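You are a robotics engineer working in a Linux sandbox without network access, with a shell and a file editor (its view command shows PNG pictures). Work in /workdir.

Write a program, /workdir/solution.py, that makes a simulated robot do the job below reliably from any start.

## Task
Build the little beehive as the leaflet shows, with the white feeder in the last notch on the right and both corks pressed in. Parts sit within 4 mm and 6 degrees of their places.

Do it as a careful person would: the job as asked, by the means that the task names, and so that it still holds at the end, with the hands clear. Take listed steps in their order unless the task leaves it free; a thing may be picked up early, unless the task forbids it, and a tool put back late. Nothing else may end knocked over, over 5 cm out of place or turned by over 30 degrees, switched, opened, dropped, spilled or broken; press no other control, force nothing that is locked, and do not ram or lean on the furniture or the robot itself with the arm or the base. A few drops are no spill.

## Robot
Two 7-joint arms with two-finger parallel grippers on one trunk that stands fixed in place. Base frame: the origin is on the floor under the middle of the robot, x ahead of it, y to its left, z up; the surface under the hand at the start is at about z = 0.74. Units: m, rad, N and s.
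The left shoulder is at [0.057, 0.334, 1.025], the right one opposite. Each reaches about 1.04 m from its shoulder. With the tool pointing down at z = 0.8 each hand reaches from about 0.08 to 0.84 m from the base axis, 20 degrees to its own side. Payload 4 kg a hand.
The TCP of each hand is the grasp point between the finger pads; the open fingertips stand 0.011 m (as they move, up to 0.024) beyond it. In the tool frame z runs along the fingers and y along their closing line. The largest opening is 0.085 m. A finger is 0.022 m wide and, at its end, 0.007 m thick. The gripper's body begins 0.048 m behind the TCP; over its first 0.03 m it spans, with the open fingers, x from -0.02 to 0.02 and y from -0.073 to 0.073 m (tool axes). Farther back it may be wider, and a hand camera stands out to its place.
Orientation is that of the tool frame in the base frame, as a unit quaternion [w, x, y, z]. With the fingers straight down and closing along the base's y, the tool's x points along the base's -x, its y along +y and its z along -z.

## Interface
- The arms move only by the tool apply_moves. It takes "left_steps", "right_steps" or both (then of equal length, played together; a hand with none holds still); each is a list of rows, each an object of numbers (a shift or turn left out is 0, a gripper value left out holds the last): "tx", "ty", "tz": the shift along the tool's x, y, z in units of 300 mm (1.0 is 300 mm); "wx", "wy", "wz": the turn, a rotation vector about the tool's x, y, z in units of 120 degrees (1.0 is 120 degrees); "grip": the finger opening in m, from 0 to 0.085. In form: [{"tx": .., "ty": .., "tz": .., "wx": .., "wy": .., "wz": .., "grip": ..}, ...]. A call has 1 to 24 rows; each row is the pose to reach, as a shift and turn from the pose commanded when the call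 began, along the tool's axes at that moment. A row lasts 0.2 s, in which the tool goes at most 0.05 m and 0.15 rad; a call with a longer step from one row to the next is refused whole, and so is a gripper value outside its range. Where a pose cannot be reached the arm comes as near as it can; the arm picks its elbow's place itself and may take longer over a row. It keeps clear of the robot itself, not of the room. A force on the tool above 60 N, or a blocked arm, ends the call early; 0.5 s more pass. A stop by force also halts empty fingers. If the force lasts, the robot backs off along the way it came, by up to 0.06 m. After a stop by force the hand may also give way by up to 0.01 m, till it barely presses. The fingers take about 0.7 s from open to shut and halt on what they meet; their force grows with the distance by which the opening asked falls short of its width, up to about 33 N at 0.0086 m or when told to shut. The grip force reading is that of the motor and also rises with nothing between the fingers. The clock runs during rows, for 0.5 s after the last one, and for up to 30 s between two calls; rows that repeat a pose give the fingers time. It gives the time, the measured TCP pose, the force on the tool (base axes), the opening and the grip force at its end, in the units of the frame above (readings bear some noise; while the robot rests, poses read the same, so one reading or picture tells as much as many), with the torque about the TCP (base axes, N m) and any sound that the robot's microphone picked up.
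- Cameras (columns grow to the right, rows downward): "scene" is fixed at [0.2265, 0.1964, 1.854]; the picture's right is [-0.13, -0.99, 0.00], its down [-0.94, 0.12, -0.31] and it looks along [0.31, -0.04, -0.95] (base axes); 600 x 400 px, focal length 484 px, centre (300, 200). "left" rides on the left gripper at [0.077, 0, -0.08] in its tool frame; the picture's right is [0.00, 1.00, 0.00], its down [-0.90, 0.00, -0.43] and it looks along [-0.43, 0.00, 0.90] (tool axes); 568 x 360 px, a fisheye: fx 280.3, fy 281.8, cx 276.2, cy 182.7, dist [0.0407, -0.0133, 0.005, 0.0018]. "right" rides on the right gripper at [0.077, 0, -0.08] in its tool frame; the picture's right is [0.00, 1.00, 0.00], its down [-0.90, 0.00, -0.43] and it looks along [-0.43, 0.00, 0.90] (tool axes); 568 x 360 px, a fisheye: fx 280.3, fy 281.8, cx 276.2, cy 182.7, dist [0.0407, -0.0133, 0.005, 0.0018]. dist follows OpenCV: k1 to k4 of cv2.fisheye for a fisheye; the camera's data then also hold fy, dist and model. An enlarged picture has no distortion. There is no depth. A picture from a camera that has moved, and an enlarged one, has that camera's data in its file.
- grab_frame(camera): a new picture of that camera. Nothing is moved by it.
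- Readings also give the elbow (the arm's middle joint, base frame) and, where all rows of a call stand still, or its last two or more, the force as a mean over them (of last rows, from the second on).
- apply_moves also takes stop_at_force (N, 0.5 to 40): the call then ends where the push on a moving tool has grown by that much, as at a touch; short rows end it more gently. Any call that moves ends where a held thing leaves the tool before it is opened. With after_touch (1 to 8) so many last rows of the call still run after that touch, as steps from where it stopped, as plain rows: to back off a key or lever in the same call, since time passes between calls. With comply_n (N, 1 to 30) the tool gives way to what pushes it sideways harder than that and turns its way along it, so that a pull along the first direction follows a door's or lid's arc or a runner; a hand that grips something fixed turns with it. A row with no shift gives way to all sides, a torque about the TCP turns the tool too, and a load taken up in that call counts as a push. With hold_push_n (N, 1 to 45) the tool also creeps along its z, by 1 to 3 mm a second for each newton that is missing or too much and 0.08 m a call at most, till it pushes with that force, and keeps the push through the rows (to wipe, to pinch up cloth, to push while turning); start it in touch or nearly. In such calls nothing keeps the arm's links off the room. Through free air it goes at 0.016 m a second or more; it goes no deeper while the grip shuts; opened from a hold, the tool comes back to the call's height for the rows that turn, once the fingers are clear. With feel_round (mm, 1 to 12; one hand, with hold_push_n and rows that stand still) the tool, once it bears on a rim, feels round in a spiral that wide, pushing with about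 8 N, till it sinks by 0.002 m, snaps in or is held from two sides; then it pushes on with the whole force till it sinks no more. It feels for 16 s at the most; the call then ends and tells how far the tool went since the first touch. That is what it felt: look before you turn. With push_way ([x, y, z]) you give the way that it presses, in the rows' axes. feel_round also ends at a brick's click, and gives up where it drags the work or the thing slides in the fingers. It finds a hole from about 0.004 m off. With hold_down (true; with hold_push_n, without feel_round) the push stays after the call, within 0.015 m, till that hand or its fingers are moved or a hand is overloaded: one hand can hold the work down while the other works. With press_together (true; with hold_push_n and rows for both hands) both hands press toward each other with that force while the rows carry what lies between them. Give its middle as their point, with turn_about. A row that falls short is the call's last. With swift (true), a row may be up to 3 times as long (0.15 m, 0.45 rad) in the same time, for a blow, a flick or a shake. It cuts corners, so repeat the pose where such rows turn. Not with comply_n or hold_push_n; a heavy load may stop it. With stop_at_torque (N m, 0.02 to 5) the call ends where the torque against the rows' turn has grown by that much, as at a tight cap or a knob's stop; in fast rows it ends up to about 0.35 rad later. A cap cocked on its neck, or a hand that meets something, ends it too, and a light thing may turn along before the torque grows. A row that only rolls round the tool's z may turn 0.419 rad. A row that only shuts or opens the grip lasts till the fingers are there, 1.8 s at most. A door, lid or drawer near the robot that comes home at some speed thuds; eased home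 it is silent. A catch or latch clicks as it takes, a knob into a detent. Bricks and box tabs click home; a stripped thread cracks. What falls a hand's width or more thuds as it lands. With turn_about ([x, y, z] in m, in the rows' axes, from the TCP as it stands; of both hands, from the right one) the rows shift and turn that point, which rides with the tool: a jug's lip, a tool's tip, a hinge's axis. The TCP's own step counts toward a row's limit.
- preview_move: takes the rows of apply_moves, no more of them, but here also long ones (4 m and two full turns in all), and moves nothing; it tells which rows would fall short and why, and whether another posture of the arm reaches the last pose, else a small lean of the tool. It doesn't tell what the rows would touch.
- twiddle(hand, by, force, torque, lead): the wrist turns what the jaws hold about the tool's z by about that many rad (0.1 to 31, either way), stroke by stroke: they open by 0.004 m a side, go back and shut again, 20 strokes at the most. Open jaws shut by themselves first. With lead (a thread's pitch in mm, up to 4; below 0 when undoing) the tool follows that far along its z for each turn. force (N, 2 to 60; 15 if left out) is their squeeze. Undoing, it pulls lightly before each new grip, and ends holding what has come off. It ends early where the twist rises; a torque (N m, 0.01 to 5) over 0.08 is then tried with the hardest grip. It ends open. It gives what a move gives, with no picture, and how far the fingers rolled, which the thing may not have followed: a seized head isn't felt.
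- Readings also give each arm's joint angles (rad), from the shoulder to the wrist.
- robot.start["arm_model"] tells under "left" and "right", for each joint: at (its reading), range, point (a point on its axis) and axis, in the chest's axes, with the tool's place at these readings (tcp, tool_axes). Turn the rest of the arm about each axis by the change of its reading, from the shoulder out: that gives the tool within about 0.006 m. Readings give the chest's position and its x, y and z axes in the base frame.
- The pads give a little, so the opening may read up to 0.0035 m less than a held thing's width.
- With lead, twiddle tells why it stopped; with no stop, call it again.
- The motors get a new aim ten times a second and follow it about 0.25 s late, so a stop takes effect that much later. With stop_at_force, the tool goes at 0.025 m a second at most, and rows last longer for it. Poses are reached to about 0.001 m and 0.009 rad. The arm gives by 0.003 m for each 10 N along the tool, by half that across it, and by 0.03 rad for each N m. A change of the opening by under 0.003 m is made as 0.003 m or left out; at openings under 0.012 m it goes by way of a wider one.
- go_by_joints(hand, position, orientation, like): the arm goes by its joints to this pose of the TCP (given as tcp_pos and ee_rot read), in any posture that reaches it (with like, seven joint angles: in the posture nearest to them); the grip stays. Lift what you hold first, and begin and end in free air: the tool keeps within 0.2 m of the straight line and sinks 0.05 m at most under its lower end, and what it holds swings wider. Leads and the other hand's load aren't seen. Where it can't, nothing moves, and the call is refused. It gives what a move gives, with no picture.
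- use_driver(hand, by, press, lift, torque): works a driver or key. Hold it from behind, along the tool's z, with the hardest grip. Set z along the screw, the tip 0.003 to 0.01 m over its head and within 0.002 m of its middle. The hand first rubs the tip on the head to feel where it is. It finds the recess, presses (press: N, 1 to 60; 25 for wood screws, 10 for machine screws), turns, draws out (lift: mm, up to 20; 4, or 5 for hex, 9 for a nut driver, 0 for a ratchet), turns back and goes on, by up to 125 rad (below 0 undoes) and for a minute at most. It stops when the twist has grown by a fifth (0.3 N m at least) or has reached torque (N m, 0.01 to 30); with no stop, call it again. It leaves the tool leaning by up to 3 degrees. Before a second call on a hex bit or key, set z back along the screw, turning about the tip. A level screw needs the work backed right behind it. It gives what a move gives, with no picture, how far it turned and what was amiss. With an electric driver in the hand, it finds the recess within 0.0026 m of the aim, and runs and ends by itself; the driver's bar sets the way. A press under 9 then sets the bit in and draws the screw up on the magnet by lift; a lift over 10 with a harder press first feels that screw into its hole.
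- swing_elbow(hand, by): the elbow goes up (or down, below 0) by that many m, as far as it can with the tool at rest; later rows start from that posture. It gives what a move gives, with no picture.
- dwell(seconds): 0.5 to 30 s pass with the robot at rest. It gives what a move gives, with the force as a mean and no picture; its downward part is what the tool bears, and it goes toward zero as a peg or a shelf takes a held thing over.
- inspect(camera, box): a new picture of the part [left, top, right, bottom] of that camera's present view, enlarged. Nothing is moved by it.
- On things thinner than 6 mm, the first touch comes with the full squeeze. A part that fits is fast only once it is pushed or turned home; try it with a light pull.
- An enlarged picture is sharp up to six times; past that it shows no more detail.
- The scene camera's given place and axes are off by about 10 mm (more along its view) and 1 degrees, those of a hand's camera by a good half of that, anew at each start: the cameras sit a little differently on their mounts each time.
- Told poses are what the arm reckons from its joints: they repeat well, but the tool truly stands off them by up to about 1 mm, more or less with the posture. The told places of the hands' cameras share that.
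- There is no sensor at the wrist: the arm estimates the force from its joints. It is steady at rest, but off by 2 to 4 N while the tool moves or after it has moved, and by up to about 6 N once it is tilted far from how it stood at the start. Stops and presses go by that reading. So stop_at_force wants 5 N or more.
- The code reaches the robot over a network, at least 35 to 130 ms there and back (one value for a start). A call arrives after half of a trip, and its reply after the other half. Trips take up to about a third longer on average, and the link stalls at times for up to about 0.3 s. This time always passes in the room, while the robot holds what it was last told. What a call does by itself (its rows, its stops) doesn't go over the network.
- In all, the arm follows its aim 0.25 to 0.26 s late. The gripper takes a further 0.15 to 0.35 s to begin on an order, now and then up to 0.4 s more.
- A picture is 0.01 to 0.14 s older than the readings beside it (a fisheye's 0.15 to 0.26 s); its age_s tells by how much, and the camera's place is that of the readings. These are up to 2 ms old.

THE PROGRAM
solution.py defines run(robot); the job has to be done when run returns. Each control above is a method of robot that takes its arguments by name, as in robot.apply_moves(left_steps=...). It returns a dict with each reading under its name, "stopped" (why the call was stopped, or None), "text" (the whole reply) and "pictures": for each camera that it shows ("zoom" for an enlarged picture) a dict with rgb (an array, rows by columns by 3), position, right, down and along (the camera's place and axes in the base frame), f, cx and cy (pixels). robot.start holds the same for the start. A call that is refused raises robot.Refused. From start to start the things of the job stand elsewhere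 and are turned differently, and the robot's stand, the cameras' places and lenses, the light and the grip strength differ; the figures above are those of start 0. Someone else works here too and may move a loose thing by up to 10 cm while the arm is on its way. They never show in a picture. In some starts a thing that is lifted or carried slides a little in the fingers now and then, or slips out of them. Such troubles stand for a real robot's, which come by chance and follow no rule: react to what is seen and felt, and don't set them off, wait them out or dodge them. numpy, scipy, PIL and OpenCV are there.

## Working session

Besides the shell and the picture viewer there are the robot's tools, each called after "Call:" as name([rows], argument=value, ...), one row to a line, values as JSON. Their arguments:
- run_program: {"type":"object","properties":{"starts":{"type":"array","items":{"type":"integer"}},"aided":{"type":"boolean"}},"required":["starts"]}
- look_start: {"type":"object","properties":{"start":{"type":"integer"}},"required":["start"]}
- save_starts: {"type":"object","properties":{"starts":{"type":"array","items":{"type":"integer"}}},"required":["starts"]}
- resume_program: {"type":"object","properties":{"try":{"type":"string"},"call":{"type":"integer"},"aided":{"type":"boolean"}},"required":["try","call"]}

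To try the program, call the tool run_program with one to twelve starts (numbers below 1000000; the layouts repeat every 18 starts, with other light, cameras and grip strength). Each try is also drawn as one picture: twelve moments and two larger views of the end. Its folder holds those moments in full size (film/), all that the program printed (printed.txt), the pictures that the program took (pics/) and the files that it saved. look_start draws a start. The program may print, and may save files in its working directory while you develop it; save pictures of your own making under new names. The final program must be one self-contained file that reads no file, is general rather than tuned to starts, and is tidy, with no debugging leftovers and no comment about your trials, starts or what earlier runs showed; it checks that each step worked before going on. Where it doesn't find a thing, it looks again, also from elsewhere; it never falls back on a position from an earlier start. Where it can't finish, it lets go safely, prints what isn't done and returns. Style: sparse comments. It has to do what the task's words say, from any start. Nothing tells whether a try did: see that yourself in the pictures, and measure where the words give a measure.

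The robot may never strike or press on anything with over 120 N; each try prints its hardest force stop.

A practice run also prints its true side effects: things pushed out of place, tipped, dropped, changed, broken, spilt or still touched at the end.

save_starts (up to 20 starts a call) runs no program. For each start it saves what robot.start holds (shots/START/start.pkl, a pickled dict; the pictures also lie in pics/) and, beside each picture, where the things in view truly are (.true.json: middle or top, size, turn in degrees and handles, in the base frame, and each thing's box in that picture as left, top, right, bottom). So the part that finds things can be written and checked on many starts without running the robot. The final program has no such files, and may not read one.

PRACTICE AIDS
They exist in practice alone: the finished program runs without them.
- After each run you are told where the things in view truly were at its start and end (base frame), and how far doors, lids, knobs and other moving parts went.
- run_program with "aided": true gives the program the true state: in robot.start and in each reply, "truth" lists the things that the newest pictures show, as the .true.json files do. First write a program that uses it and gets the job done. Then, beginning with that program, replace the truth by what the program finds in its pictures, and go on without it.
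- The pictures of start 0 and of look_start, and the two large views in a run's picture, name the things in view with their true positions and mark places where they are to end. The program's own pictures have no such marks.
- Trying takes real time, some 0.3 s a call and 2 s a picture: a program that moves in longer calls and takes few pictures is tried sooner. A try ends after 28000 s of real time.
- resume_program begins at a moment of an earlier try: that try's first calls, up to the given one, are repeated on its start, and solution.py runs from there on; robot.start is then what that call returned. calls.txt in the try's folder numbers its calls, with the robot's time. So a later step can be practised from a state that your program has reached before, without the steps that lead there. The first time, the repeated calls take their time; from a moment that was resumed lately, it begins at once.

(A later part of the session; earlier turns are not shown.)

Call:
run_program(starts=[276,277,278,279,280,281,282,283,284,285])

```text
start 276: the program ran to its end; ended at 1513 s after 880 calls; force stops 0; side effects: none; picture: runs/028_start276/film.png
truly, at the start (base frame, m): hive floor middle [0.493, 0.01, 0.753], turned -91.0 degrees; floor screen middle [0.315, -0.016, 0.748], turned -92.0 degrees; corner post middle [0.552, 0.319, 0.77], turned -75.0 degrees; corner post middle [0.431, 0.423, 0.807], turned 91.0 degrees; corner post middle [0.53, 0.466, 0.807], turned -49.0 degrees; corner post middle [0.652, -0.04, 0.807], turned -120.0 degrees; hive front middle [0.317, 0.303, 0.796], turned -101.0 degrees; hive back middle [0.467, 0.273, 0.796], turned -101.0 degrees; hive side middle [0.369, 0.292, 0.796], turned -101.0 degrees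; hive side middle [0.418, 0.283, 0.796], turned -101.0 degrees; entrance gate middle [0.536, 0.269, 0.743], turned -133.0 degrees; comb frame middle [0.362, -0.223, 0.804], turned -92.0 degrees; comb frame middle [0.361, -0.263, 0.804], turned -92.0 degrees; comb frame middle [0.359, -0.303, 0.804], turned -92.0 degrees; comb frame middle [0.357, -0.343, 0.804], turned -92.0 degrees; comb frame middle [0.355, -0.383, 0.804], turned -92.0 degrees
truly, at the end (base frame, m): hive floor middle [0.493, 0.01, 0.753], turned -91.0 degrees; floor screen middle [0.51, 0.01, 0.768], turned -91.0 degrees; corner post middle [0.577, -0.088, 0.819], turned 89.0 degrees; corner post middle [0.441, -0.086, 0.819], turned -1.0 degrees; corner post middle [0.581, 0.106, 0.819], turned 179.0 degrees; corner post middle [0.445, 0.109, 0.819], turned -91.0 degrees; hive front middle [0.437, 0.012, 0.816], turned -91.0 degrees; hive back middle [0.582, 0.009, 0.816], turned -91.0 degrees; hive side middle [0.513, 0.11, 0.816], turned 179.0 degrees; hive side middle [0.509, -0.09, 0.816], turned 179.0 degrees; entrance gate middle [0.425, 0.012, 0.8], turned -91.0 degrees; comb frame middle [0.513, 0.08, 0.834], turned -91.0 degrees; comb frame middle [0.512, 0.052, 0.834], turned -91.0 degrees; comb frame middle [0.511, 0.025, 0.834], turned -91.0 degrees; comb frame middle [0.51, -0.032, 0.834], turned -91.0 degrees; comb frame middle [0.511, -0.003, 0.834], turned -91.0 degrees
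The hive is built.

start 277: the program ran to its end; ended at 1228 s after 712 calls; force stops 0; side effects: none; picture: runs/028_start277/film.png
truly, at the start (base frame, m): hive floor middle [0.564, 0.079, 0.753], turned -91.0 degrees; floor screen middle [0.378, 0.097, 0.748], turned -177.0 degrees; corner post middle [0.484, 0.545, 0.807], turned -59.0 degrees; corner post middle [0.587, 0.6, 0.807], turned -95.0 degrees; corner post middle [0.725, 0.224, 0.807], turned 87.0 degrees; corner post middle [0.708, 0.01, 0.807], turned 74.0 degrees; hive front middle [0.389, 0.363, 0.796], turned -99.0 degrees; hive back middle [0.541, 0.341, 0.796], turned -99.0 degrees; hive side middle [0.442, 0.355, 0.796], turned -99.0 degrees; hive side middle [0.491, 0.348, 0.796], turned -99.0 degrees; entrance gate middle [0.763, 0.465, 0.743], turned -18.0 degrees; comb frame middle [0.409, -0.111, 0.804], turned -93.0 degrees; comb frame middle [0.408, -0.151, 0.804], turned -93.0 degrees; comb frame middle [0.406, -0.191, 0.804], turned -93.0 degrees; comb frame middle [0.404, -0.231, 0.804], turned -93.0 degrees; comb frame middle [0.402, -0.271, 0.804], turned -93.0 degrees
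truly, at the end (base frame, m): hive floor middle [0.564, 0.079, 0.753], turned -91.0 degrees; floor screen middle [0.582, 0.079, 0.768], turned 90.0 degrees; corner post middle [0.516, 0.177, 0.819], turned -90.0 degrees; corner post middle [0.651, 0.175, 0.819], turned 179.0 degrees; corner post middle [0.513, -0.017, 0.819], turned -1.0 degrees; corner post middle [0.649, -0.019, 0.819], turned 90.0 degrees; hive front middle [0.509, 0.08, 0.816], turned -91.0 degrees; hive back middle [0.653, 0.078, 0.816], turned -91.0 degrees; hive side middle [0.584, 0.179, 0.816], turned 179.0 degrees; hive side middle [0.582, -0.021, 0.816], turned 179.0 degrees; entrance gate middle [0.496, 0.079, 0.8], turned -91.0 degrees; comb frame middle [0.584, 0.149, 0.834], turned -91.0 degrees; comb frame middle [0.583, 0.121, 0.834], turned -91.0 degrees; comb frame middle [0.583, 0.093, 0.834], turned -91.0 degrees; comb frame middle [0.583, 0.065, 0.834], turned -91.0 degrees; comb frame middle [0.582, 0.037, 0.834], turned -91.0 degrees
The hive is built.

start 278: the program ran to its end; ended at 1433 s after 808 calls; force stops 0; side effects: none; picture: runs/028_start278/film.png
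truly, at the start (base frame, m): hive floor middle [0.552, 0.0, 0.753], turned -90.0 degrees; floor screen middle [0.368, -0.034, 0.748], turned -67.0 degrees; corner post middle [0.695, 0.305, 0.807], turned -1.0 degrees; corner post middle [0.441, 0.159, 0.807], turned 94.0 degrees; corner post middle [0.496, 0.454, 0.807], turned 42.0 degrees; corner post middle [0.697, 0.444, 0.807], turned 63.0 degrees; hive front middle [0.377, 0.259, 0.796], turned -88.0 degrees; hive back middle [0.53, 0.265, 0.796], turned -88.0 degrees; hive side middle [0.43, 0.261, 0.796], turned -88.0 degrees; hive side middle [0.48, 0.263, 0.796], turned -88.0 degrees; entrance gate middle [0.408, 0.415, 0.743], turned 120.0 degrees; comb frame middle [0.408, -0.218, 0.804], turned -86.0 degrees; comb frame middle [0.411, -0.258, 0.804], turned -86.0 degrees; comb frame middle [0.414, -0.298, 0.804], turned -86.0 degrees; comb frame middle [0.417, -0.338, 0.804], turned -86.0 degrees; comb frame middle [0.42, -0.378, 0.804], turned -86.0 degrees
truly, at the end (base frame, m): hive floor middle [0.552, 0.0, 0.753], turned -90.0 degrees; floor screen middle [0.57, 0.0, 0.768], turned -90.0 degrees; corner post middle [0.502, -0.098, 0.819], turned 0.0 degrees; corner post middle [0.638, -0.097, 0.819], turned 90.0 degrees; corner post middle [0.502, 0.097, 0.819], turned -89.0 degrees; corner post middle [0.638, 0.097, 0.819], turned -180.0 degrees; hive front middle [0.497, 0.0, 0.816], turned -90.0 degrees; hive back middle [0.642, 0.0, 0.816], turned -90.0 degrees; hive side middle [0.571, -0.1, 0.816], turned -180.0 degrees; hive side middle [0.571, 0.1, 0.816], turned -180.0 degrees; entrance gate middle [0.484, 0.0, 0.8], turned -90.0 degrees; comb frame middle [0.571, 0.07, 0.834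], turned -90.0 degrees; comb frame middle [0.571, 0.042, 0.834], turned -90.0 degrees; comb frame middle [0.571, 0.014, 0.834], turned -90.0 degrees; comb frame middle [0.57, -0.013, 0.834], turned -90.0 degrees; comb frame middle [0.571, -0.041, 0.834], turned -90.0 degrees
The hive is built.

start 279: the program ran to its end; ended at 1357 s after 799 calls; force stops 0; side effects: none; picture: runs/028_start279/film.png
truly, at the start (base frame, m): hive floor middle [0.499, 0.079, 0.753], turned -91.0 degrees; floor screen middle [0.322, 0.126, 0.748], turned -108.0 degrees; corner post middle [0.477, 0.519, 0.807], turned 112.0 degrees; corner post middle [0.645, 0.264, 0.807], turned 89.0 degrees; corner post middle [0.365, 0.496, 0.807], turned -89.0 degrees; corner post middle [0.672, 0.399, 0.807], turned -140.0 degrees; hive front middle [0.345, 0.374, 0.796], turned -91.0 degrees; hive back middle [0.498, 0.37, 0.796], turned -91.0 degrees; hive side middle [0.398, 0.372, 0.796], turned -91.0 degrees; hive side middle [0.448, 0.371, 0.796], turned -91.0 degrees; entrance gate middle [0.669, 0.104, 0.743], turned -40.0 degrees; comb frame middle [0.357, -0.131, 0.804], turned -89.0 degrees; comb frame middle [0.358, -0.171, 0.804], turned -89.0 degrees; comb frame middle [0.358, -0.211, 0.804], turned -89.0 degrees; comb frame middle [0.359, -0.251, 0.804], turned -89.0 degrees; comb frame middle [0.359, -0.291, 0.804], turned -89.0 degrees
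truly, at the end (base frame, m): hive floor middle [0.499, 0.079, 0.753], turned -91.0 degrees; floor screen middle [0.517, 0.079, 0.768], turned -91.0 degrees; corner post middle [0.447, -0.017, 0.819], turned -1.0 degrees; corner post middle [0.583, -0.019, 0.819], turned 89.0 degrees; corner post middle [0.451, 0.177, 0.819], turned -91.0 degrees; corner post middle [0.586, 0.175, 0.819], turned 179.0 degrees; hive front middle [0.443, 0.081, 0.816], turned -91.0 degrees; hive back middle [0.588, 0.078, 0.816], turned -91.0 degrees; hive side middle [0.519, 0.179, 0.816], turned 179.0 degrees; hive side middle [0.515, -0.021, 0.816], turned 179.0 degrees; entrance gate middle [0.43, 0.081, 0.8], turned -91.0 degrees; comb frame middle [0.518, 0.149, 0.834], turned -91.0 degrees; comb frame middle [0.518, 0.121, 0.834], turned -91.0 degrees; comb frame middle [0.517, 0.093, 0.834], turned -91.0 degrees; comb frame middle [0.517, 0.065, 0.834], turned -91.0 degrees; comb frame middle [0.516, 0.037, 0.834], turned -91.0 degrees
The hive is built.

start 280: the program ran to its end; ended at 1372 s after 819 calls; force stops 0; side effects: none; picture: runs/028_start280/film.png
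truly, at the start (base frame, m): hive floor middle [0.598, 0.037, 0.753], turned -89.0 degrees; floor screen middle [0.415, 0.043, 0.748], turned -96.0 degrees; corner post middle [0.771, 0.273, 0.807], turned -10.0 degrees; corner post middle [0.743, 0.479, 0.807], turned 179.0 degrees; corner post middle [0.761, 0.018, 0.807], turned 41.0 degrees; corner post middle [0.743, 0.132, 0.807], turned 140.0 degrees; hive front middle [0.429, 0.369, 0.796], turned -105.0 degrees; hive back middle [0.577, 0.33, 0.796], turned -105.0 degrees; hive side middle [0.48, 0.355, 0.796], turned -105.0 degrees; hive side middle [0.529, 0.343, 0.796], turned -105.0 degrees; entrance gate middle [0.489, 0.2, 0.743], turned -107.0 degrees; comb frame middle [0.479, -0.179, 0.804], turned -97.0 degrees; comb frame middle [0.474, -0.219, 0.804], turned -97.0 degrees; comb frame middle [0.469, -0.259, 0.804], turned -97.0 degrees; comb frame middle [0.464, -0.298, 0.804], turned -97.0 degrees; comb frame middle [0.459, -0.338, 0.804], turned -97.0 degrees
truly, at the end (base frame, m): hive floor middle [0.598, 0.037, 0.753], turned -89.0 degrees; floor screen middle [0.616, 0.037, 0.768], turned -89.0 degrees; corner post middle [0.549, -0.061, 0.819], turned 1.0 degrees; corner post middle [0.683, 0.135, 0.819], turned -180.0 degrees; corner post middle [0.685, -0.059, 0.819], turned 91.0 degrees; corner post middle [0.547, 0.133, 0.819], turned -89.0 degrees; hive front middle [0.542, 0.036, 0.816], turned -89.0 degrees; hive back middle [0.687, 0.038, 0.816], turned -89.0 degrees; hive side middle [0.615, 0.137, 0.816], turned -179.0 degrees; hive side middle [0.618, -0.063, 0.816], turned -179.0 degrees; entrance gate middle [0.529, 0.036, 0.8], turned -89.0 degrees; comb frame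 middle [0.615, 0.107, 0.834], turned -89.0 degrees; comb frame middle [0.615, 0.079, 0.834], turned -89.0 degrees; comb frame middle [0.616, 0.052, 0.834], turned -89.0 degrees; comb frame middle [0.616, 0.023, 0.834], turned -89.0 degrees; comb frame middle [0.616, -0.005, 0.834], turned -89.0 degrees
The hive is built.

start 281: the program ran to its end; ended at 2201 s after 1183 calls; force stops 0; side effects: none; picture: runs/028_start281/film.png
truly, at the start (base frame, m): hive floor middle [0.523, 0.077, 0.753], turned -98.0 degrees; floor screen middle [0.311, 0.123, 0.748], turned -84.0 degrees; corner post middle [0.651, 0.464, 0.807], turned 134.0 degrees; corner post middle [0.417, 0.522, 0.807], turned -72.0 degrees; corner post middle [0.5, 0.56, 0.807], turned 152.0 degrees; corner post middle [0.432, 0.284, 0.807], turned -27.0 degrees; hive front middle [0.321, 0.405, 0.796], turned -87.0 degrees; hive back middle [0.474, 0.413, 0.796], turned -87.0 degrees; hive side middle [0.374, 0.408, 0.796], turned -87.0 degrees; hive side middle [0.424, 0.41, 0.796], turned -87.0 degrees; entrance gate middle [0.759, 0.19, 0.743], turned 148.0 degrees; comb frame middle [0.373, -0.15, 0.804], turned -88.0 degrees; comb frame middle [0.374, -0.19, 0.804], turned -88.0 degrees; comb frame middle [0.375, -0.23, 0.804], turned -88.0 degrees; comb frame middle [0.376, -0.27, 0.804], turned -88.0 degrees; comb frame middle [0.378, -0.31, 0.804], turned -88.0 degrees
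truly, at the end (base frame, m): hive floor middle [0.523, 0.077, 0.753], turned -98.0 degrees; floor screen middle [0.54, 0.074, 0.768], turned -98.0 degrees; corner post middle [0.598, -0.032, 0.82], turned 82.0 degrees; corner post middle [0.487, 0.18, 0.819], turned -98.0 degrees; corner post middle [0.625, 0.161, 0.82], turned 172.0 degrees; corner post middle [0.46, -0.012, 0.819], turned -8.0 degrees; hive front middle [0.573, 0.071, 0.839], turned -98.0 degrees; hive back middle [0.505, 0.305, 0.746], turned -89.0 degrees; hive side middle [0.527, -0.025, 0.816], turned 172.0 degrees; hive side middle [0.555, 0.173, 0.816], turned -8.0 degrees; entrance gate middle [0.759, 0.19, 0.743], turned 148.0 degrees; comb frame middle [0.373, -0.15, 0.804], turned -88.0 degrees; comb frame middle [0.374, -0.19, 0.804], turned -88.0 degrees; comb frame middle [0.375, -0.23, 0.804], turned -88.0 degrees; comb frame middle [0.376, -0.27, 0.804], turned -88.0 degrees; comb frame middle [0.378, -0.31, 0.804], turned -88.0 degrees
Stopped: no way was found to take the back. Not done: 1 x back, 1 x front, 1 x gate, 5 x frame, 1 x feeder, 1 x roof, 2 x cork, pressing the corks.

start 282: the program ran to its end; ended at 1373 s after 764 calls; force stops 0; side effects: none; picture: runs/028_start282/film.png
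truly, at the start (base frame, m): hive floor middle [0.513, -0.075, 0.753], turned -96.0 degrees; floor screen middle [0.313, 0.039, 0.748], turned -97.0 degrees; corner post middle [0.617, 0.459, 0.807], turned 109.0 degrees; corner post middle [0.653, 0.277, 0.807], turned 39.0 degrees; corner post middle [0.392, 0.325, 0.807], turned 52.0 degrees; corner post middle [0.487, 0.362, 0.807], turned -78.0 degrees; hive front middle [0.325, 0.217, 0.796], turned -94.0 degrees; hive back middle [0.478, 0.207, 0.796], turned -94.0 degrees; hive side middle [0.378, 0.213, 0.796], turned -94.0 degrees; hive side middle [0.428, 0.21, 0.796], turned -94.0 degrees; entrance gate middle [0.52, 0.182, 0.763], turned 73.0 degrees; comb frame middle [0.361, -0.294, 0.804], turned -86.0 degrees; comb frame middle [0.364, -0.334, 0.804], turned -86.0 degrees; comb frame middle [0.366, -0.374, 0.804], turned -86.0 degrees; comb frame middle [0.369, -0.414, 0.804], turned -86.0 degrees; comb frame middle [0.372, -0.454, 0.804], turned -86.0 degrees
truly, at the end (base frame, m): hive floor middle [0.513, -0.075, 0.753], turned -96.0 degrees; floor screen middle [0.531, -0.077, 0.768], turned -96.0 degrees; corner post middle [0.609, 0.013, 0.819], turned 174.0 degrees; corner post middle [0.454, -0.166, 0.819], turned -6.0 degrees; corner post middle [0.589, -0.18, 0.819], turned 84.0 degrees; corner post middle [0.473, 0.027, 0.819], turned -95.0 degrees; hive front middle [0.458, -0.069, 0.816], turned -96.0 degrees; hive back middle [0.602, -0.084, 0.816], turned -96.0 degrees; hive side middle [0.522, -0.176, 0.816], turned 174.0 degrees; hive side middle [0.542, 0.023, 0.816], turned 174.0 degrees; entrance gate middle [0.445, -0.068, 0.8], turned -96.0 degrees; comb frame middle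 [0.539, -0.007, 0.834], turned -96.0 degrees; comb frame middle [0.528, -0.118, 0.834], turned -96.0 degrees; comb frame middle [0.53, -0.09, 0.834], turned -95.0 degrees; comb frame middle [0.533, -0.062, 0.834], turned -96.0 degrees; comb frame middle [0.536, -0.035, 0.834], turned -96.0 degrees
The hive is built.

start 283: the program ran to its end; ended at 1324 s after 733 calls; force stops 0; side effects: none; picture: runs/028_start283/film.png
truly, at the start (base frame, m): hive floor middle [0.492, 0.013, 0.753], turned 90.0 degrees; floor screen middle [0.293, 0.031, 0.748], turned -142.0 degrees; corner post middle [0.592, 0.365, 0.807], turned 83.0 degrees; corner post middle [0.601, 0.504, 0.807], turned -17.0 degrees; corner post middle [0.38, 0.503, 0.807], turned 75.0 degrees; corner post middle [0.221, 0.367, 0.807], turned -134.0 degrees; hive front middle [0.309, 0.311, 0.796], turned -91.0 degrees; hive back middle [0.463, 0.308, 0.796], turned -91.0 degrees; hive side middle [0.363, 0.31, 0.796], turned -91.0 degrees; hive side middle [0.413, 0.309, 0.796], turned -91.0 degrees; entrance gate middle [0.643, 0.121, 0.743], turned 132.0 degrees; comb frame middle [0.307, -0.189, 0.804], turned -82.0 degrees; comb frame middle [0.312, -0.229, 0.804], turned -82.0 degrees; comb frame middle [0.318, -0.269, 0.804], turned -82.0 degrees; comb frame middle [0.324, -0.308, 0.804], turned -82.0 degrees; comb frame middle [0.329, -0.348, 0.804], turned -82.0 degrees
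truly, at the end (base frame, m): hive floor middle [0.492, 0.013, 0.753], turned 90.0 degrees; floor screen middle [0.473, 0.012, 0.768], turned -90.0 degrees; corner post middle [0.542, -0.084, 0.819], turned 90.0 degrees; corner post middle [0.405, 0.11, 0.819], turned -90.0 degrees; corner post middle [0.406, -0.085, 0.819], turned 0.0 degrees; corner post middle [0.542, 0.11, 0.819], turned -179.0 degrees; hive front middle [0.548, 0.012, 0.816], turned 90.0 degrees; hive back middle [0.403, 0.012, 0.816], turned -90.0 degrees; hive side middle [0.473, 0.113, 0.816], turned -180.0 degrees; hive side middle [0.474, -0.087, 0.816], turned -180.0 degrees; entrance gate middle [0.561, 0.013, 0.8], turned 90.0 degrees; hive roof middle [0.474, 0.012, 0.89], turned -89.0 degrees; feed hole cork middle [0.508, -0.057, 0.899], turned 118.0 degrees; feed hole cork middle [0.441, 0.082, 0.899], turned -48.0 degrees
The hive is built.

start 284: the program ran to its end; ended at 1279 s after 705 calls; force stops 0; side effects: none; picture: runs/028_start284/film.png
truly, at the start (base frame, m): hive floor middle [0.547, 0.11, 0.753], turned 16.0 degrees; floor screen middle [0.33, 0.147, 0.748], turned 4.0 degrees; corner post middle [0.52, 0.577, 0.807], turned -124.0 degrees; corner post middle [0.495, 0.303, 0.803], turned 177.0 degrees; corner post middle [0.676, 0.445, 0.807], turned 134.0 degrees; corner post middle [0.642, 0.377, 0.807], turned -79.0 degrees; hive front middle [0.312, 0.388, 0.796], turned -91.0 degrees; hive back middle [0.461, 0.386, 0.796], turned -91.0 degrees; hive side middle [0.365, 0.387, 0.796], turned -91.0 degrees; hive side middle [0.415, 0.387, 0.796], turned -91.0 degrees; entrance gate middle [0.66, 0.57, 0.743], turned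 20.0 degrees; comb frame middle [0.362, -0.082, 0.804], turned -91.0 degrees; comb frame middle [0.361, -0.122, 0.804], turned -91.0 degrees; comb frame middle [0.36, -0.162, 0.804], turned -91.0 degrees; comb frame middle [0.36, -0.202, 0.804], turned -91.0 degrees; comb frame middle [0.359, -0.242, 0.804], turned -91.0 degrees
truly, at the end (base frame, m): hive floor middle [0.547, 0.11, 0.753], turned 16.0 degrees; floor screen middle [0.542, 0.127, 0.768], turned 16.0 degrees; corner post middle [0.617, 0.22, 0.819], turned -164.0 degrees; corner post middle [0.468, 0.035, 0.819], turned 16.0 degrees; corner post middle [0.654, 0.089, 0.819], turned 106.0 degrees; corner post middle [0.43, 0.166, 0.819], turned -74.0 degrees; hive front middle [0.563, 0.056, 0.816], turned 16.0 degrees; hive back middle [0.523, 0.196, 0.816], turned -164.0 degrees; hive side middle [0.447, 0.1, 0.816], turned -74.0 degrees; hive side middle [0.638, 0.156, 0.816], turned -74.0 degrees; entrance gate middle [0.567, 0.044, 0.8], turned 16.0 degrees; comb frame middle [0.475, 0.108, 0.834], turned 16.0 degrees; comb frame middle [0.502, 0.115, 0.834], turned 16.0 degrees; comb frame middle [0.529, 0.123, 0.834], turned 16.0 degrees; hive roof middle [0.544, 0.128, 0.89], turned 16.0 degrees; feed hole cork middle [0.486, 0.076, 0.899], turned 50.0 degrees
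The hive is built.

start 285: the program ran to its end; ended at 1657 s after 1001 calls; force stops 0; side effects: none; picture: runs/028_start285/film.png
truly, at the start (base frame, m): hive floor middle [0.557, -0.015, 0.753], turned -91.0 degrees; floor screen middle [0.374, -0.025, 0.748], turned 180.0 degrees; corner post middle [0.759, 0.51, 0.755], turned 117.0 degrees; corner post middle [0.609, 0.509, 0.807], turned -99.0 degrees; corner post middle [0.327, 0.291, 0.807], turned 87.0 degrees; corner post middle [0.338, 0.131, 0.807], turned -106.0 degrees; hive front middle [0.411, 0.272, 0.796], turned -96.0 degrees; hive back middle [0.563, 0.256, 0.796], turned -96.0 degrees; hive side middle [0.464, 0.266, 0.796], turned -96.0 degrees; hive side middle [0.513, 0.261, 0.796], turned -96.0 degrees; entrance gate middle [0.797, 0.041, 0.743], turned -84.0 degrees; comb frame middle [0.397, -0.22, 0.804], turned -84.0 degrees; comb frame middle [0.401, -0.26, 0.804], turned -84.0 degrees; comb frame middle [0.405, -0.299, 0.804], turned -84.0 degrees; comb frame middle [0.409, -0.339, 0.804], turned -84.0 degrees; comb frame middle [0.413, -0.379, 0.804], turned -84.0 degrees
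truly, at the end (base frame, m): hive floor middle [0.557, -0.015, 0.753], turned -91.0 degrees; floor screen middle [0.575, -0.015, 0.768], turned -92.0 degrees; corner post middle [0.505, -0.112, 0.819], turned -2.0 degrees; corner post middle [0.645, 0.08, 0.819], turned 179.0 degrees; corner post middle [0.641, -0.114, 0.819], turned 89.0 degrees; corner post middle [0.508, 0.083, 0.819], turned -91.0 degrees; hive front middle [0.501, -0.014, 0.816], turned -91.0 degrees; hive back middle [0.646, -0.017, 0.816], turned -91.0 degrees; hive side middle [0.573, -0.116, 0.816], turned 179.0 degrees; hive side middle [0.577, 0.084, 0.816], turned 179.0 degrees; entrance gate middle [0.488, -0.014, 0.8], turned -91.0 degrees; comb frame middle [0.577, 0.055, 0.834], turned -91.0 degrees; comb frame middle [0.576, 0.027, 0.834], turned -91.0 degrees; comb frame middle [0.576, -0.001, 0.834], turned -91.0 degrees; comb frame middle [0.574, -0.057, 0.834], turned -91.0 degrees; comb frame middle [0.575, -0.029, 0.834], turned -91.0 degrees
The hive is built.
```

View /workdir/runs/028_start281/film.png

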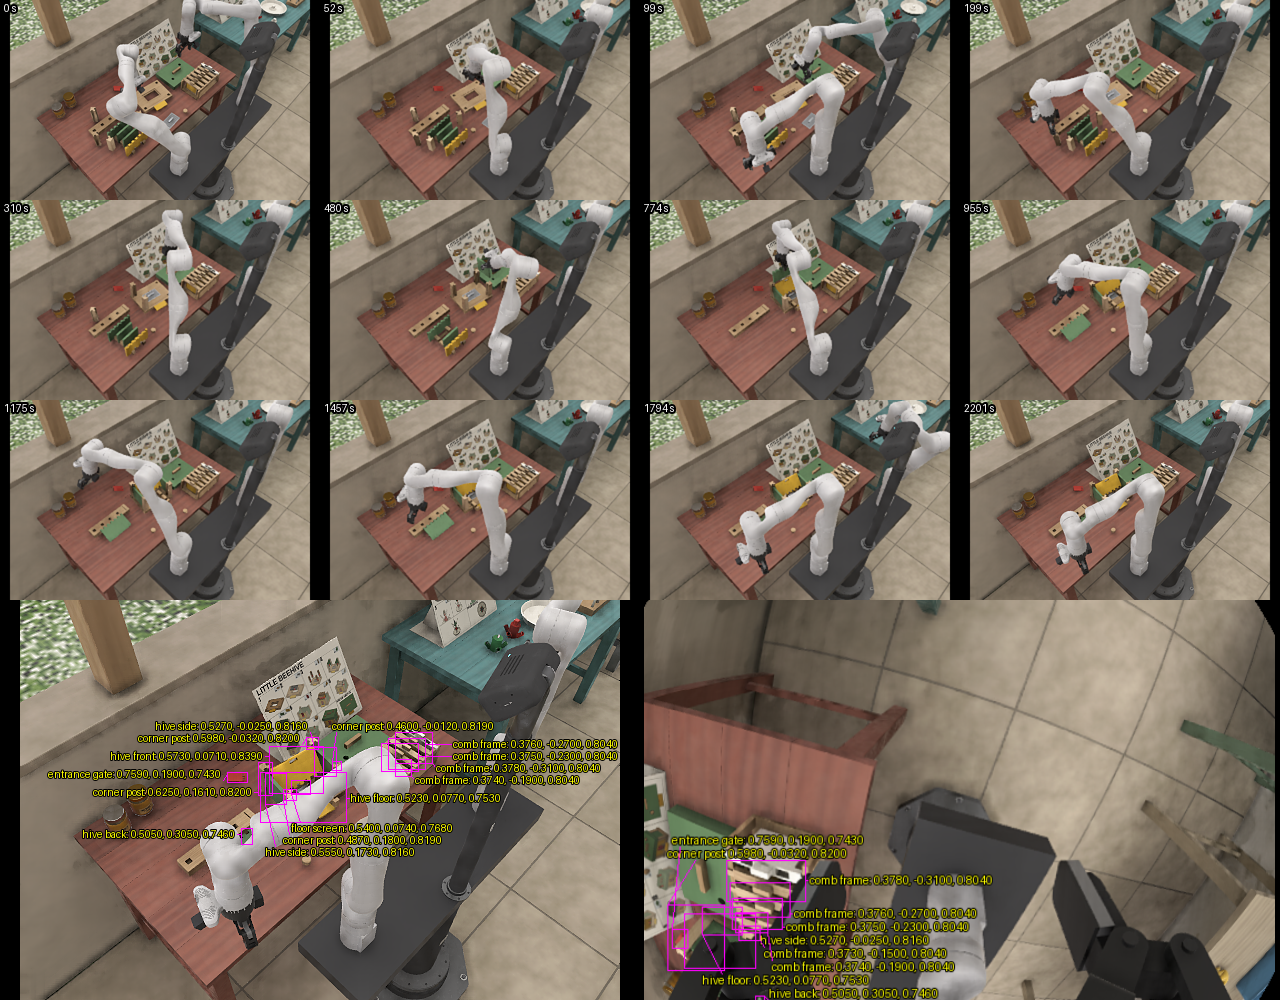

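```bash
cd /workdir; cp solution.py /tmp/solution_028.py; rm -rf /tmp/src_028; cp -r src /tmp/src_028; ls runs/028_start281; ls runs/028_start281/film; ls runs/028_start281/pics | wc -l; wc -l runs/028_start281/calls.txt; ls src; wc -l src/*; cat build.sh
```

```text
calls.txt
film
film.png
pics
printed.txt
solution.py
00_0s.png
01_52s.png
02_99s.png
03_199s.png
04_310s.png
05_480s.png
06_774s.png
07_955s.png
08_1175s.png
09_1457s.png
10_1794s.png
11_2201s.png
914
1183 runs/028_start281/calls.txt
a_base.py
b2_kit.py
b_shapes.py
c_fit.py
d_find.py
dev0.py
e_arm.py
f_bench.py
f_survey.py
g_plan.py
h_build.py
m0.py
x1.py
x2.py
x3.py
x4.py
z_dev.py
z_drop.py
   102 src/a_base.py
    82 src/b2_kit.py
   170 src/b_shapes.py
   474 src/c_fit.py
   292 src/d_find.py
    85 src/dev0.py
   243 src/e_arm.py
   167 src/f_bench.py
    62 src/f_survey.py
   273 src/g_plan.py
   519 src/h_build.py
    19 src/m0.py
    27 src/x1.py
    27 src/x2.py
    41 src/x3.py
    16 src/x4.py
    24 src/z_dev.py
    23 src/z_drop.py
  2646 total
#!/bin/bash
# build.sh dev|final [modules]
mode=$1; shift
mods=${@:-a_base b_shapes b2_kit c_fit d_find e_arm f_bench g_plan h_build}
if [ $mode = dev ]; then (for m in $mods z_dev; do cat src/$m.py; done) > solution.py
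else (for m in $mods; do cat src/$m.py; done) | grep -v '# DEV' > solution.py; fi
python3 -m py_compile solution.py && wc -l solution.py
```

```bash
cd /workdir; cmp solution.py /tmp/solution_028.py && echo same; cat runs/028_start281/printed.txt; cut -c1-150 runs/028_start281/calls.txt | sed -n 300,560p
```

```text
same
Stopped: no way was found to take the back. Not done: 1 x back, 1 x front, 1 x gate, 5 x frame, 1 x feeder, 1 x roof, 2 x cork, pressing the corks.
300 528.8 s apply_moves
301 529.1 s inspect
302 530.3 s apply_moves
303 530.8 s inspect
304 531.9 s apply_moves
305 532.3 s inspect
306 533.4 s apply_moves
307 534.0 s inspect
308 536.5 s apply_moves
309 536.9 s inspect
310 538.6 s apply_moves
311 541.0 s apply_moves
312 541.5 s inspect
313 543.1 s apply_moves
314 543.5 s inspect
315 544.6 s apply_moves
316 545.0 s inspect
317 547.1 s apply_moves
318 547.6 s inspect
319 548.9 s apply_moves
320 549.3 s inspect
321 550.5 s apply_moves
322 550.9 s inspect
323 552.0 s apply_moves
324 552.4 s inspect
325 554.9 s apply_moves
326 555.3 s inspect
327 556.8 s apply_moves
328 559.1 s apply_moves
329 561.7 s apply_moves
330 564.3 s go_by_joints
331 566.8 s go_by_joints
332 568.1 s apply_moves
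333 568.5 s inspect
334 570.4 s apply_moves
335 570.8 s inspect
336 571.9 s apply_moves
337 572.3 s inspect
338 574.6 s apply_moves
339 575.0 s inspect
340 576.3 s apply_moves
341 576.7 s inspect
342 578.5 s apply_moves
343 578.9 s inspect
344 580.2 s apply_moves
345 582.0 s apply_moves
346 583.0 s apply_moves
347 584.7 s apply_moves
348 585.6 s apply_moves
349 590.1 s go_by_joints
350 594.6 s go_by_joints
351 595.0 s inspect
352 597.5 s go_by_joints
353 597.9 s inspect
354 600.9 s go_by_joints
355 601.3 s inspect
356 602.8 s apply_moves
357 603.2 s inspect
358 607.1 s go_by_joints
359 607.5 s inspect
360 609.7 s go_by_joints
361 610.1 s inspect
362 612.5 s go_by_joints
363 613.0 s inspect
364 615.4 s go_by_joints
365 615.8 s inspect
366 618.0 s apply_moves
367 618.5 s inspect
368 628.0 s go_by_joints
369 628.4 s inspect
370 629.9 s apply_moves
371 632.5 s apply_moves
372 633.0 s inspect
373 634.0 s apply_moves
374 635.6 s apply_moves
375 637.5 s apply_moves
376 638.9 s apply_moves
377 641.5 s apply_moves
378 643.1 s apply_moves
379 649.3 s go_by_joints
380 650.1 s apply_moves
381 650.6 s inspect
382 652.6 s apply_moves
383 653.1 s inspect
384 654.3 s apply_moves
385 654.7 s inspect
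386 655.8 s apply_moves
387 656.2 s inspect
388 657.3 s apply_moves
389 657.7 s inspect
390 658.8 s apply_moves
391 659.2 s inspect
392 661.7 s apply_moves
393 662.1 s inspect
394 664.2 s apply_moves
395 664.6 s inspect
396 666.7 s apply_moves
397 667.1 s inspect
398 669.3 s apply_moves
399 669.8 s inspect
400 671.9 s apply_moves
401 672.3 s inspect
402 674.7 s apply_moves
403 675.1 s inspect
404 676.6 s apply_moves
405 678.6 s apply_moves
406 679.6 s apply_moves
407 681.2 s apply_moves
408 681.6 s inspect
409 686.8 s go_by_joints
410 687.2 s inspect
411 689.0 s apply_moves
412 691.6 s apply_moves
413 692.0 s inspect
414 693.1 s apply_moves
415 694.8 s apply_moves
416 696.8 s apply_moves
417 698.0 s apply_moves
418 700.6 s apply_moves
419 702.1 s apply_moves
420 706.0 s go_by_joints
421 707.0 s apply_moves
422 707.4 s inspect
423 709.3 s apply_moves
424 709.8 s inspect
425 711.1 s apply_moves
426 711.5 s inspect
427 712.6 s apply_moves
428 713.0 s inspect
429 714.4 s apply_moves
430 714.8 s inspect
431 717.2 s apply_moves
432 717.7 s inspect
433 719.7 s apply_moves
434 720.2 s inspect
435 722.1 s apply_moves
436 722.5 s inspect
437 724.6 s apply_moves
438 725.1 s inspect
439 727.2 s apply_moves
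440 727.6 s inspect
441 730.4 s apply_moves
442 730.8 s inspect
443 732.5 s apply_moves
444 734.6 s apply_moves
445 735.6 s apply_moves
446 737.2 s apply_moves
447 737.6 s inspect
448 746.4 s go_by_joints
449 747.2 s apply_moves
450 747.6 s inspect
451 749.4 s apply_moves
452 752.3 s apply_moves
453 752.7 s inspect
454 753.8 s apply_moves
455 755.4 s apply_moves
456 757.2 s apply_moves
457 758.7 s apply_moves
458 761.3 s apply_moves
459 762.9 s apply_moves
460 767.0 s go_by_joints
461 768.8 s apply_moves
462 769.2 s inspect
463 771.4 s apply_moves
464 771.8 s inspect
465 773.1 s apply_moves
466 773.6 s inspect
467 774.7 s apply_moves
468 775.1 s inspect
469 777.5 s apply_moves
470 779.3 s apply_moves
471 779.7 s inspect
472 781.9 s apply_moves
473 782.4 s inspect
474 783.6 s apply_moves
475 784.1 s inspect
476 785.4 s apply_moves
477 785.8 s inspect
478 786.9 s apply_moves
479 787.3 s inspect
480 788.6 s apply_moves
481 789.1 s inspect
482 791.4 s apply_moves
483 793.2 s apply_moves
484 793.6 s inspect
485 795.8 s apply_moves
486 796.2 s inspect
487 797.5 s apply_moves
488 797.9 s inspect
489 800.3 s apply_moves
490 802.1 s apply_moves
491 802.6 s inspect
492 804.8 s apply_moves
493 805.2 s inspect
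494 806.3 s apply_moves
495 806.8 s inspect
496 807.9 s apply_moves
497 808.3 s inspect
498 810.6 s apply_moves
499 812.4 s apply_moves
500 812.9 s inspect
501 815.0 s apply_moves
502 815.5 s inspect
503 816.8 s apply_moves
504 817.2 s inspect
505 818.2 s apply_moves
506 818.6 s inspect
507 819.6 s apply_moves
508 820.0 s inspect
509 821.1 s apply_moves
510 821.5 s inspect
511 823.6 s apply_moves
512 825.5 s apply_moves
513 825.9 s inspect
514 828.0 s apply_moves
515 828.5 s inspect
516 829.7 s apply_moves
517 830.2 s inspect
518 832.3 s apply_moves
519 834.1 s apply_moves
520 834.5 s inspect
521 835.8 s apply_moves
522 836.2 s inspect
523 838.4 s apply_moves
524 838.8 s inspect
525 840.1 s apply_moves
526 840.6 s inspect
527 842.5 s apply_moves
528 844.4 s apply_moves
529 844.8 s inspect
530 846.2 s apply_moves
531 846.6 s inspect
532 848.8 s apply_moves
533 849.2 s inspect
534 850.5 s apply_moves
535 850.9 s inspect
536 853.1 s apply_moves
537 855.0 s apply_moves
538 855.4 s inspect
539 856.8 s apply_moves
540 857.2 s inspect
541 859.2 s apply_moves
542 859.6 s inspect
543 860.9 s apply_moves
544 861.4 s inspect
545 862.5 s apply_moves
546 862.9 s inspect
547 864.1 s apply_moves
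548 864.5 s inspect
549 865.6 s apply_moves
550 866.1 s inspect
551 868.6 s apply_moves
552 870.7 s apply_moves
553 871.1 s inspect
554 872.4 s apply_moves
555 872.8 s inspect
556 875.0 s apply_moves
557 875.4 s inspect
558 876.7 s apply_moves
559 877.1 s inspect
560 879.5 s apply_moves
```

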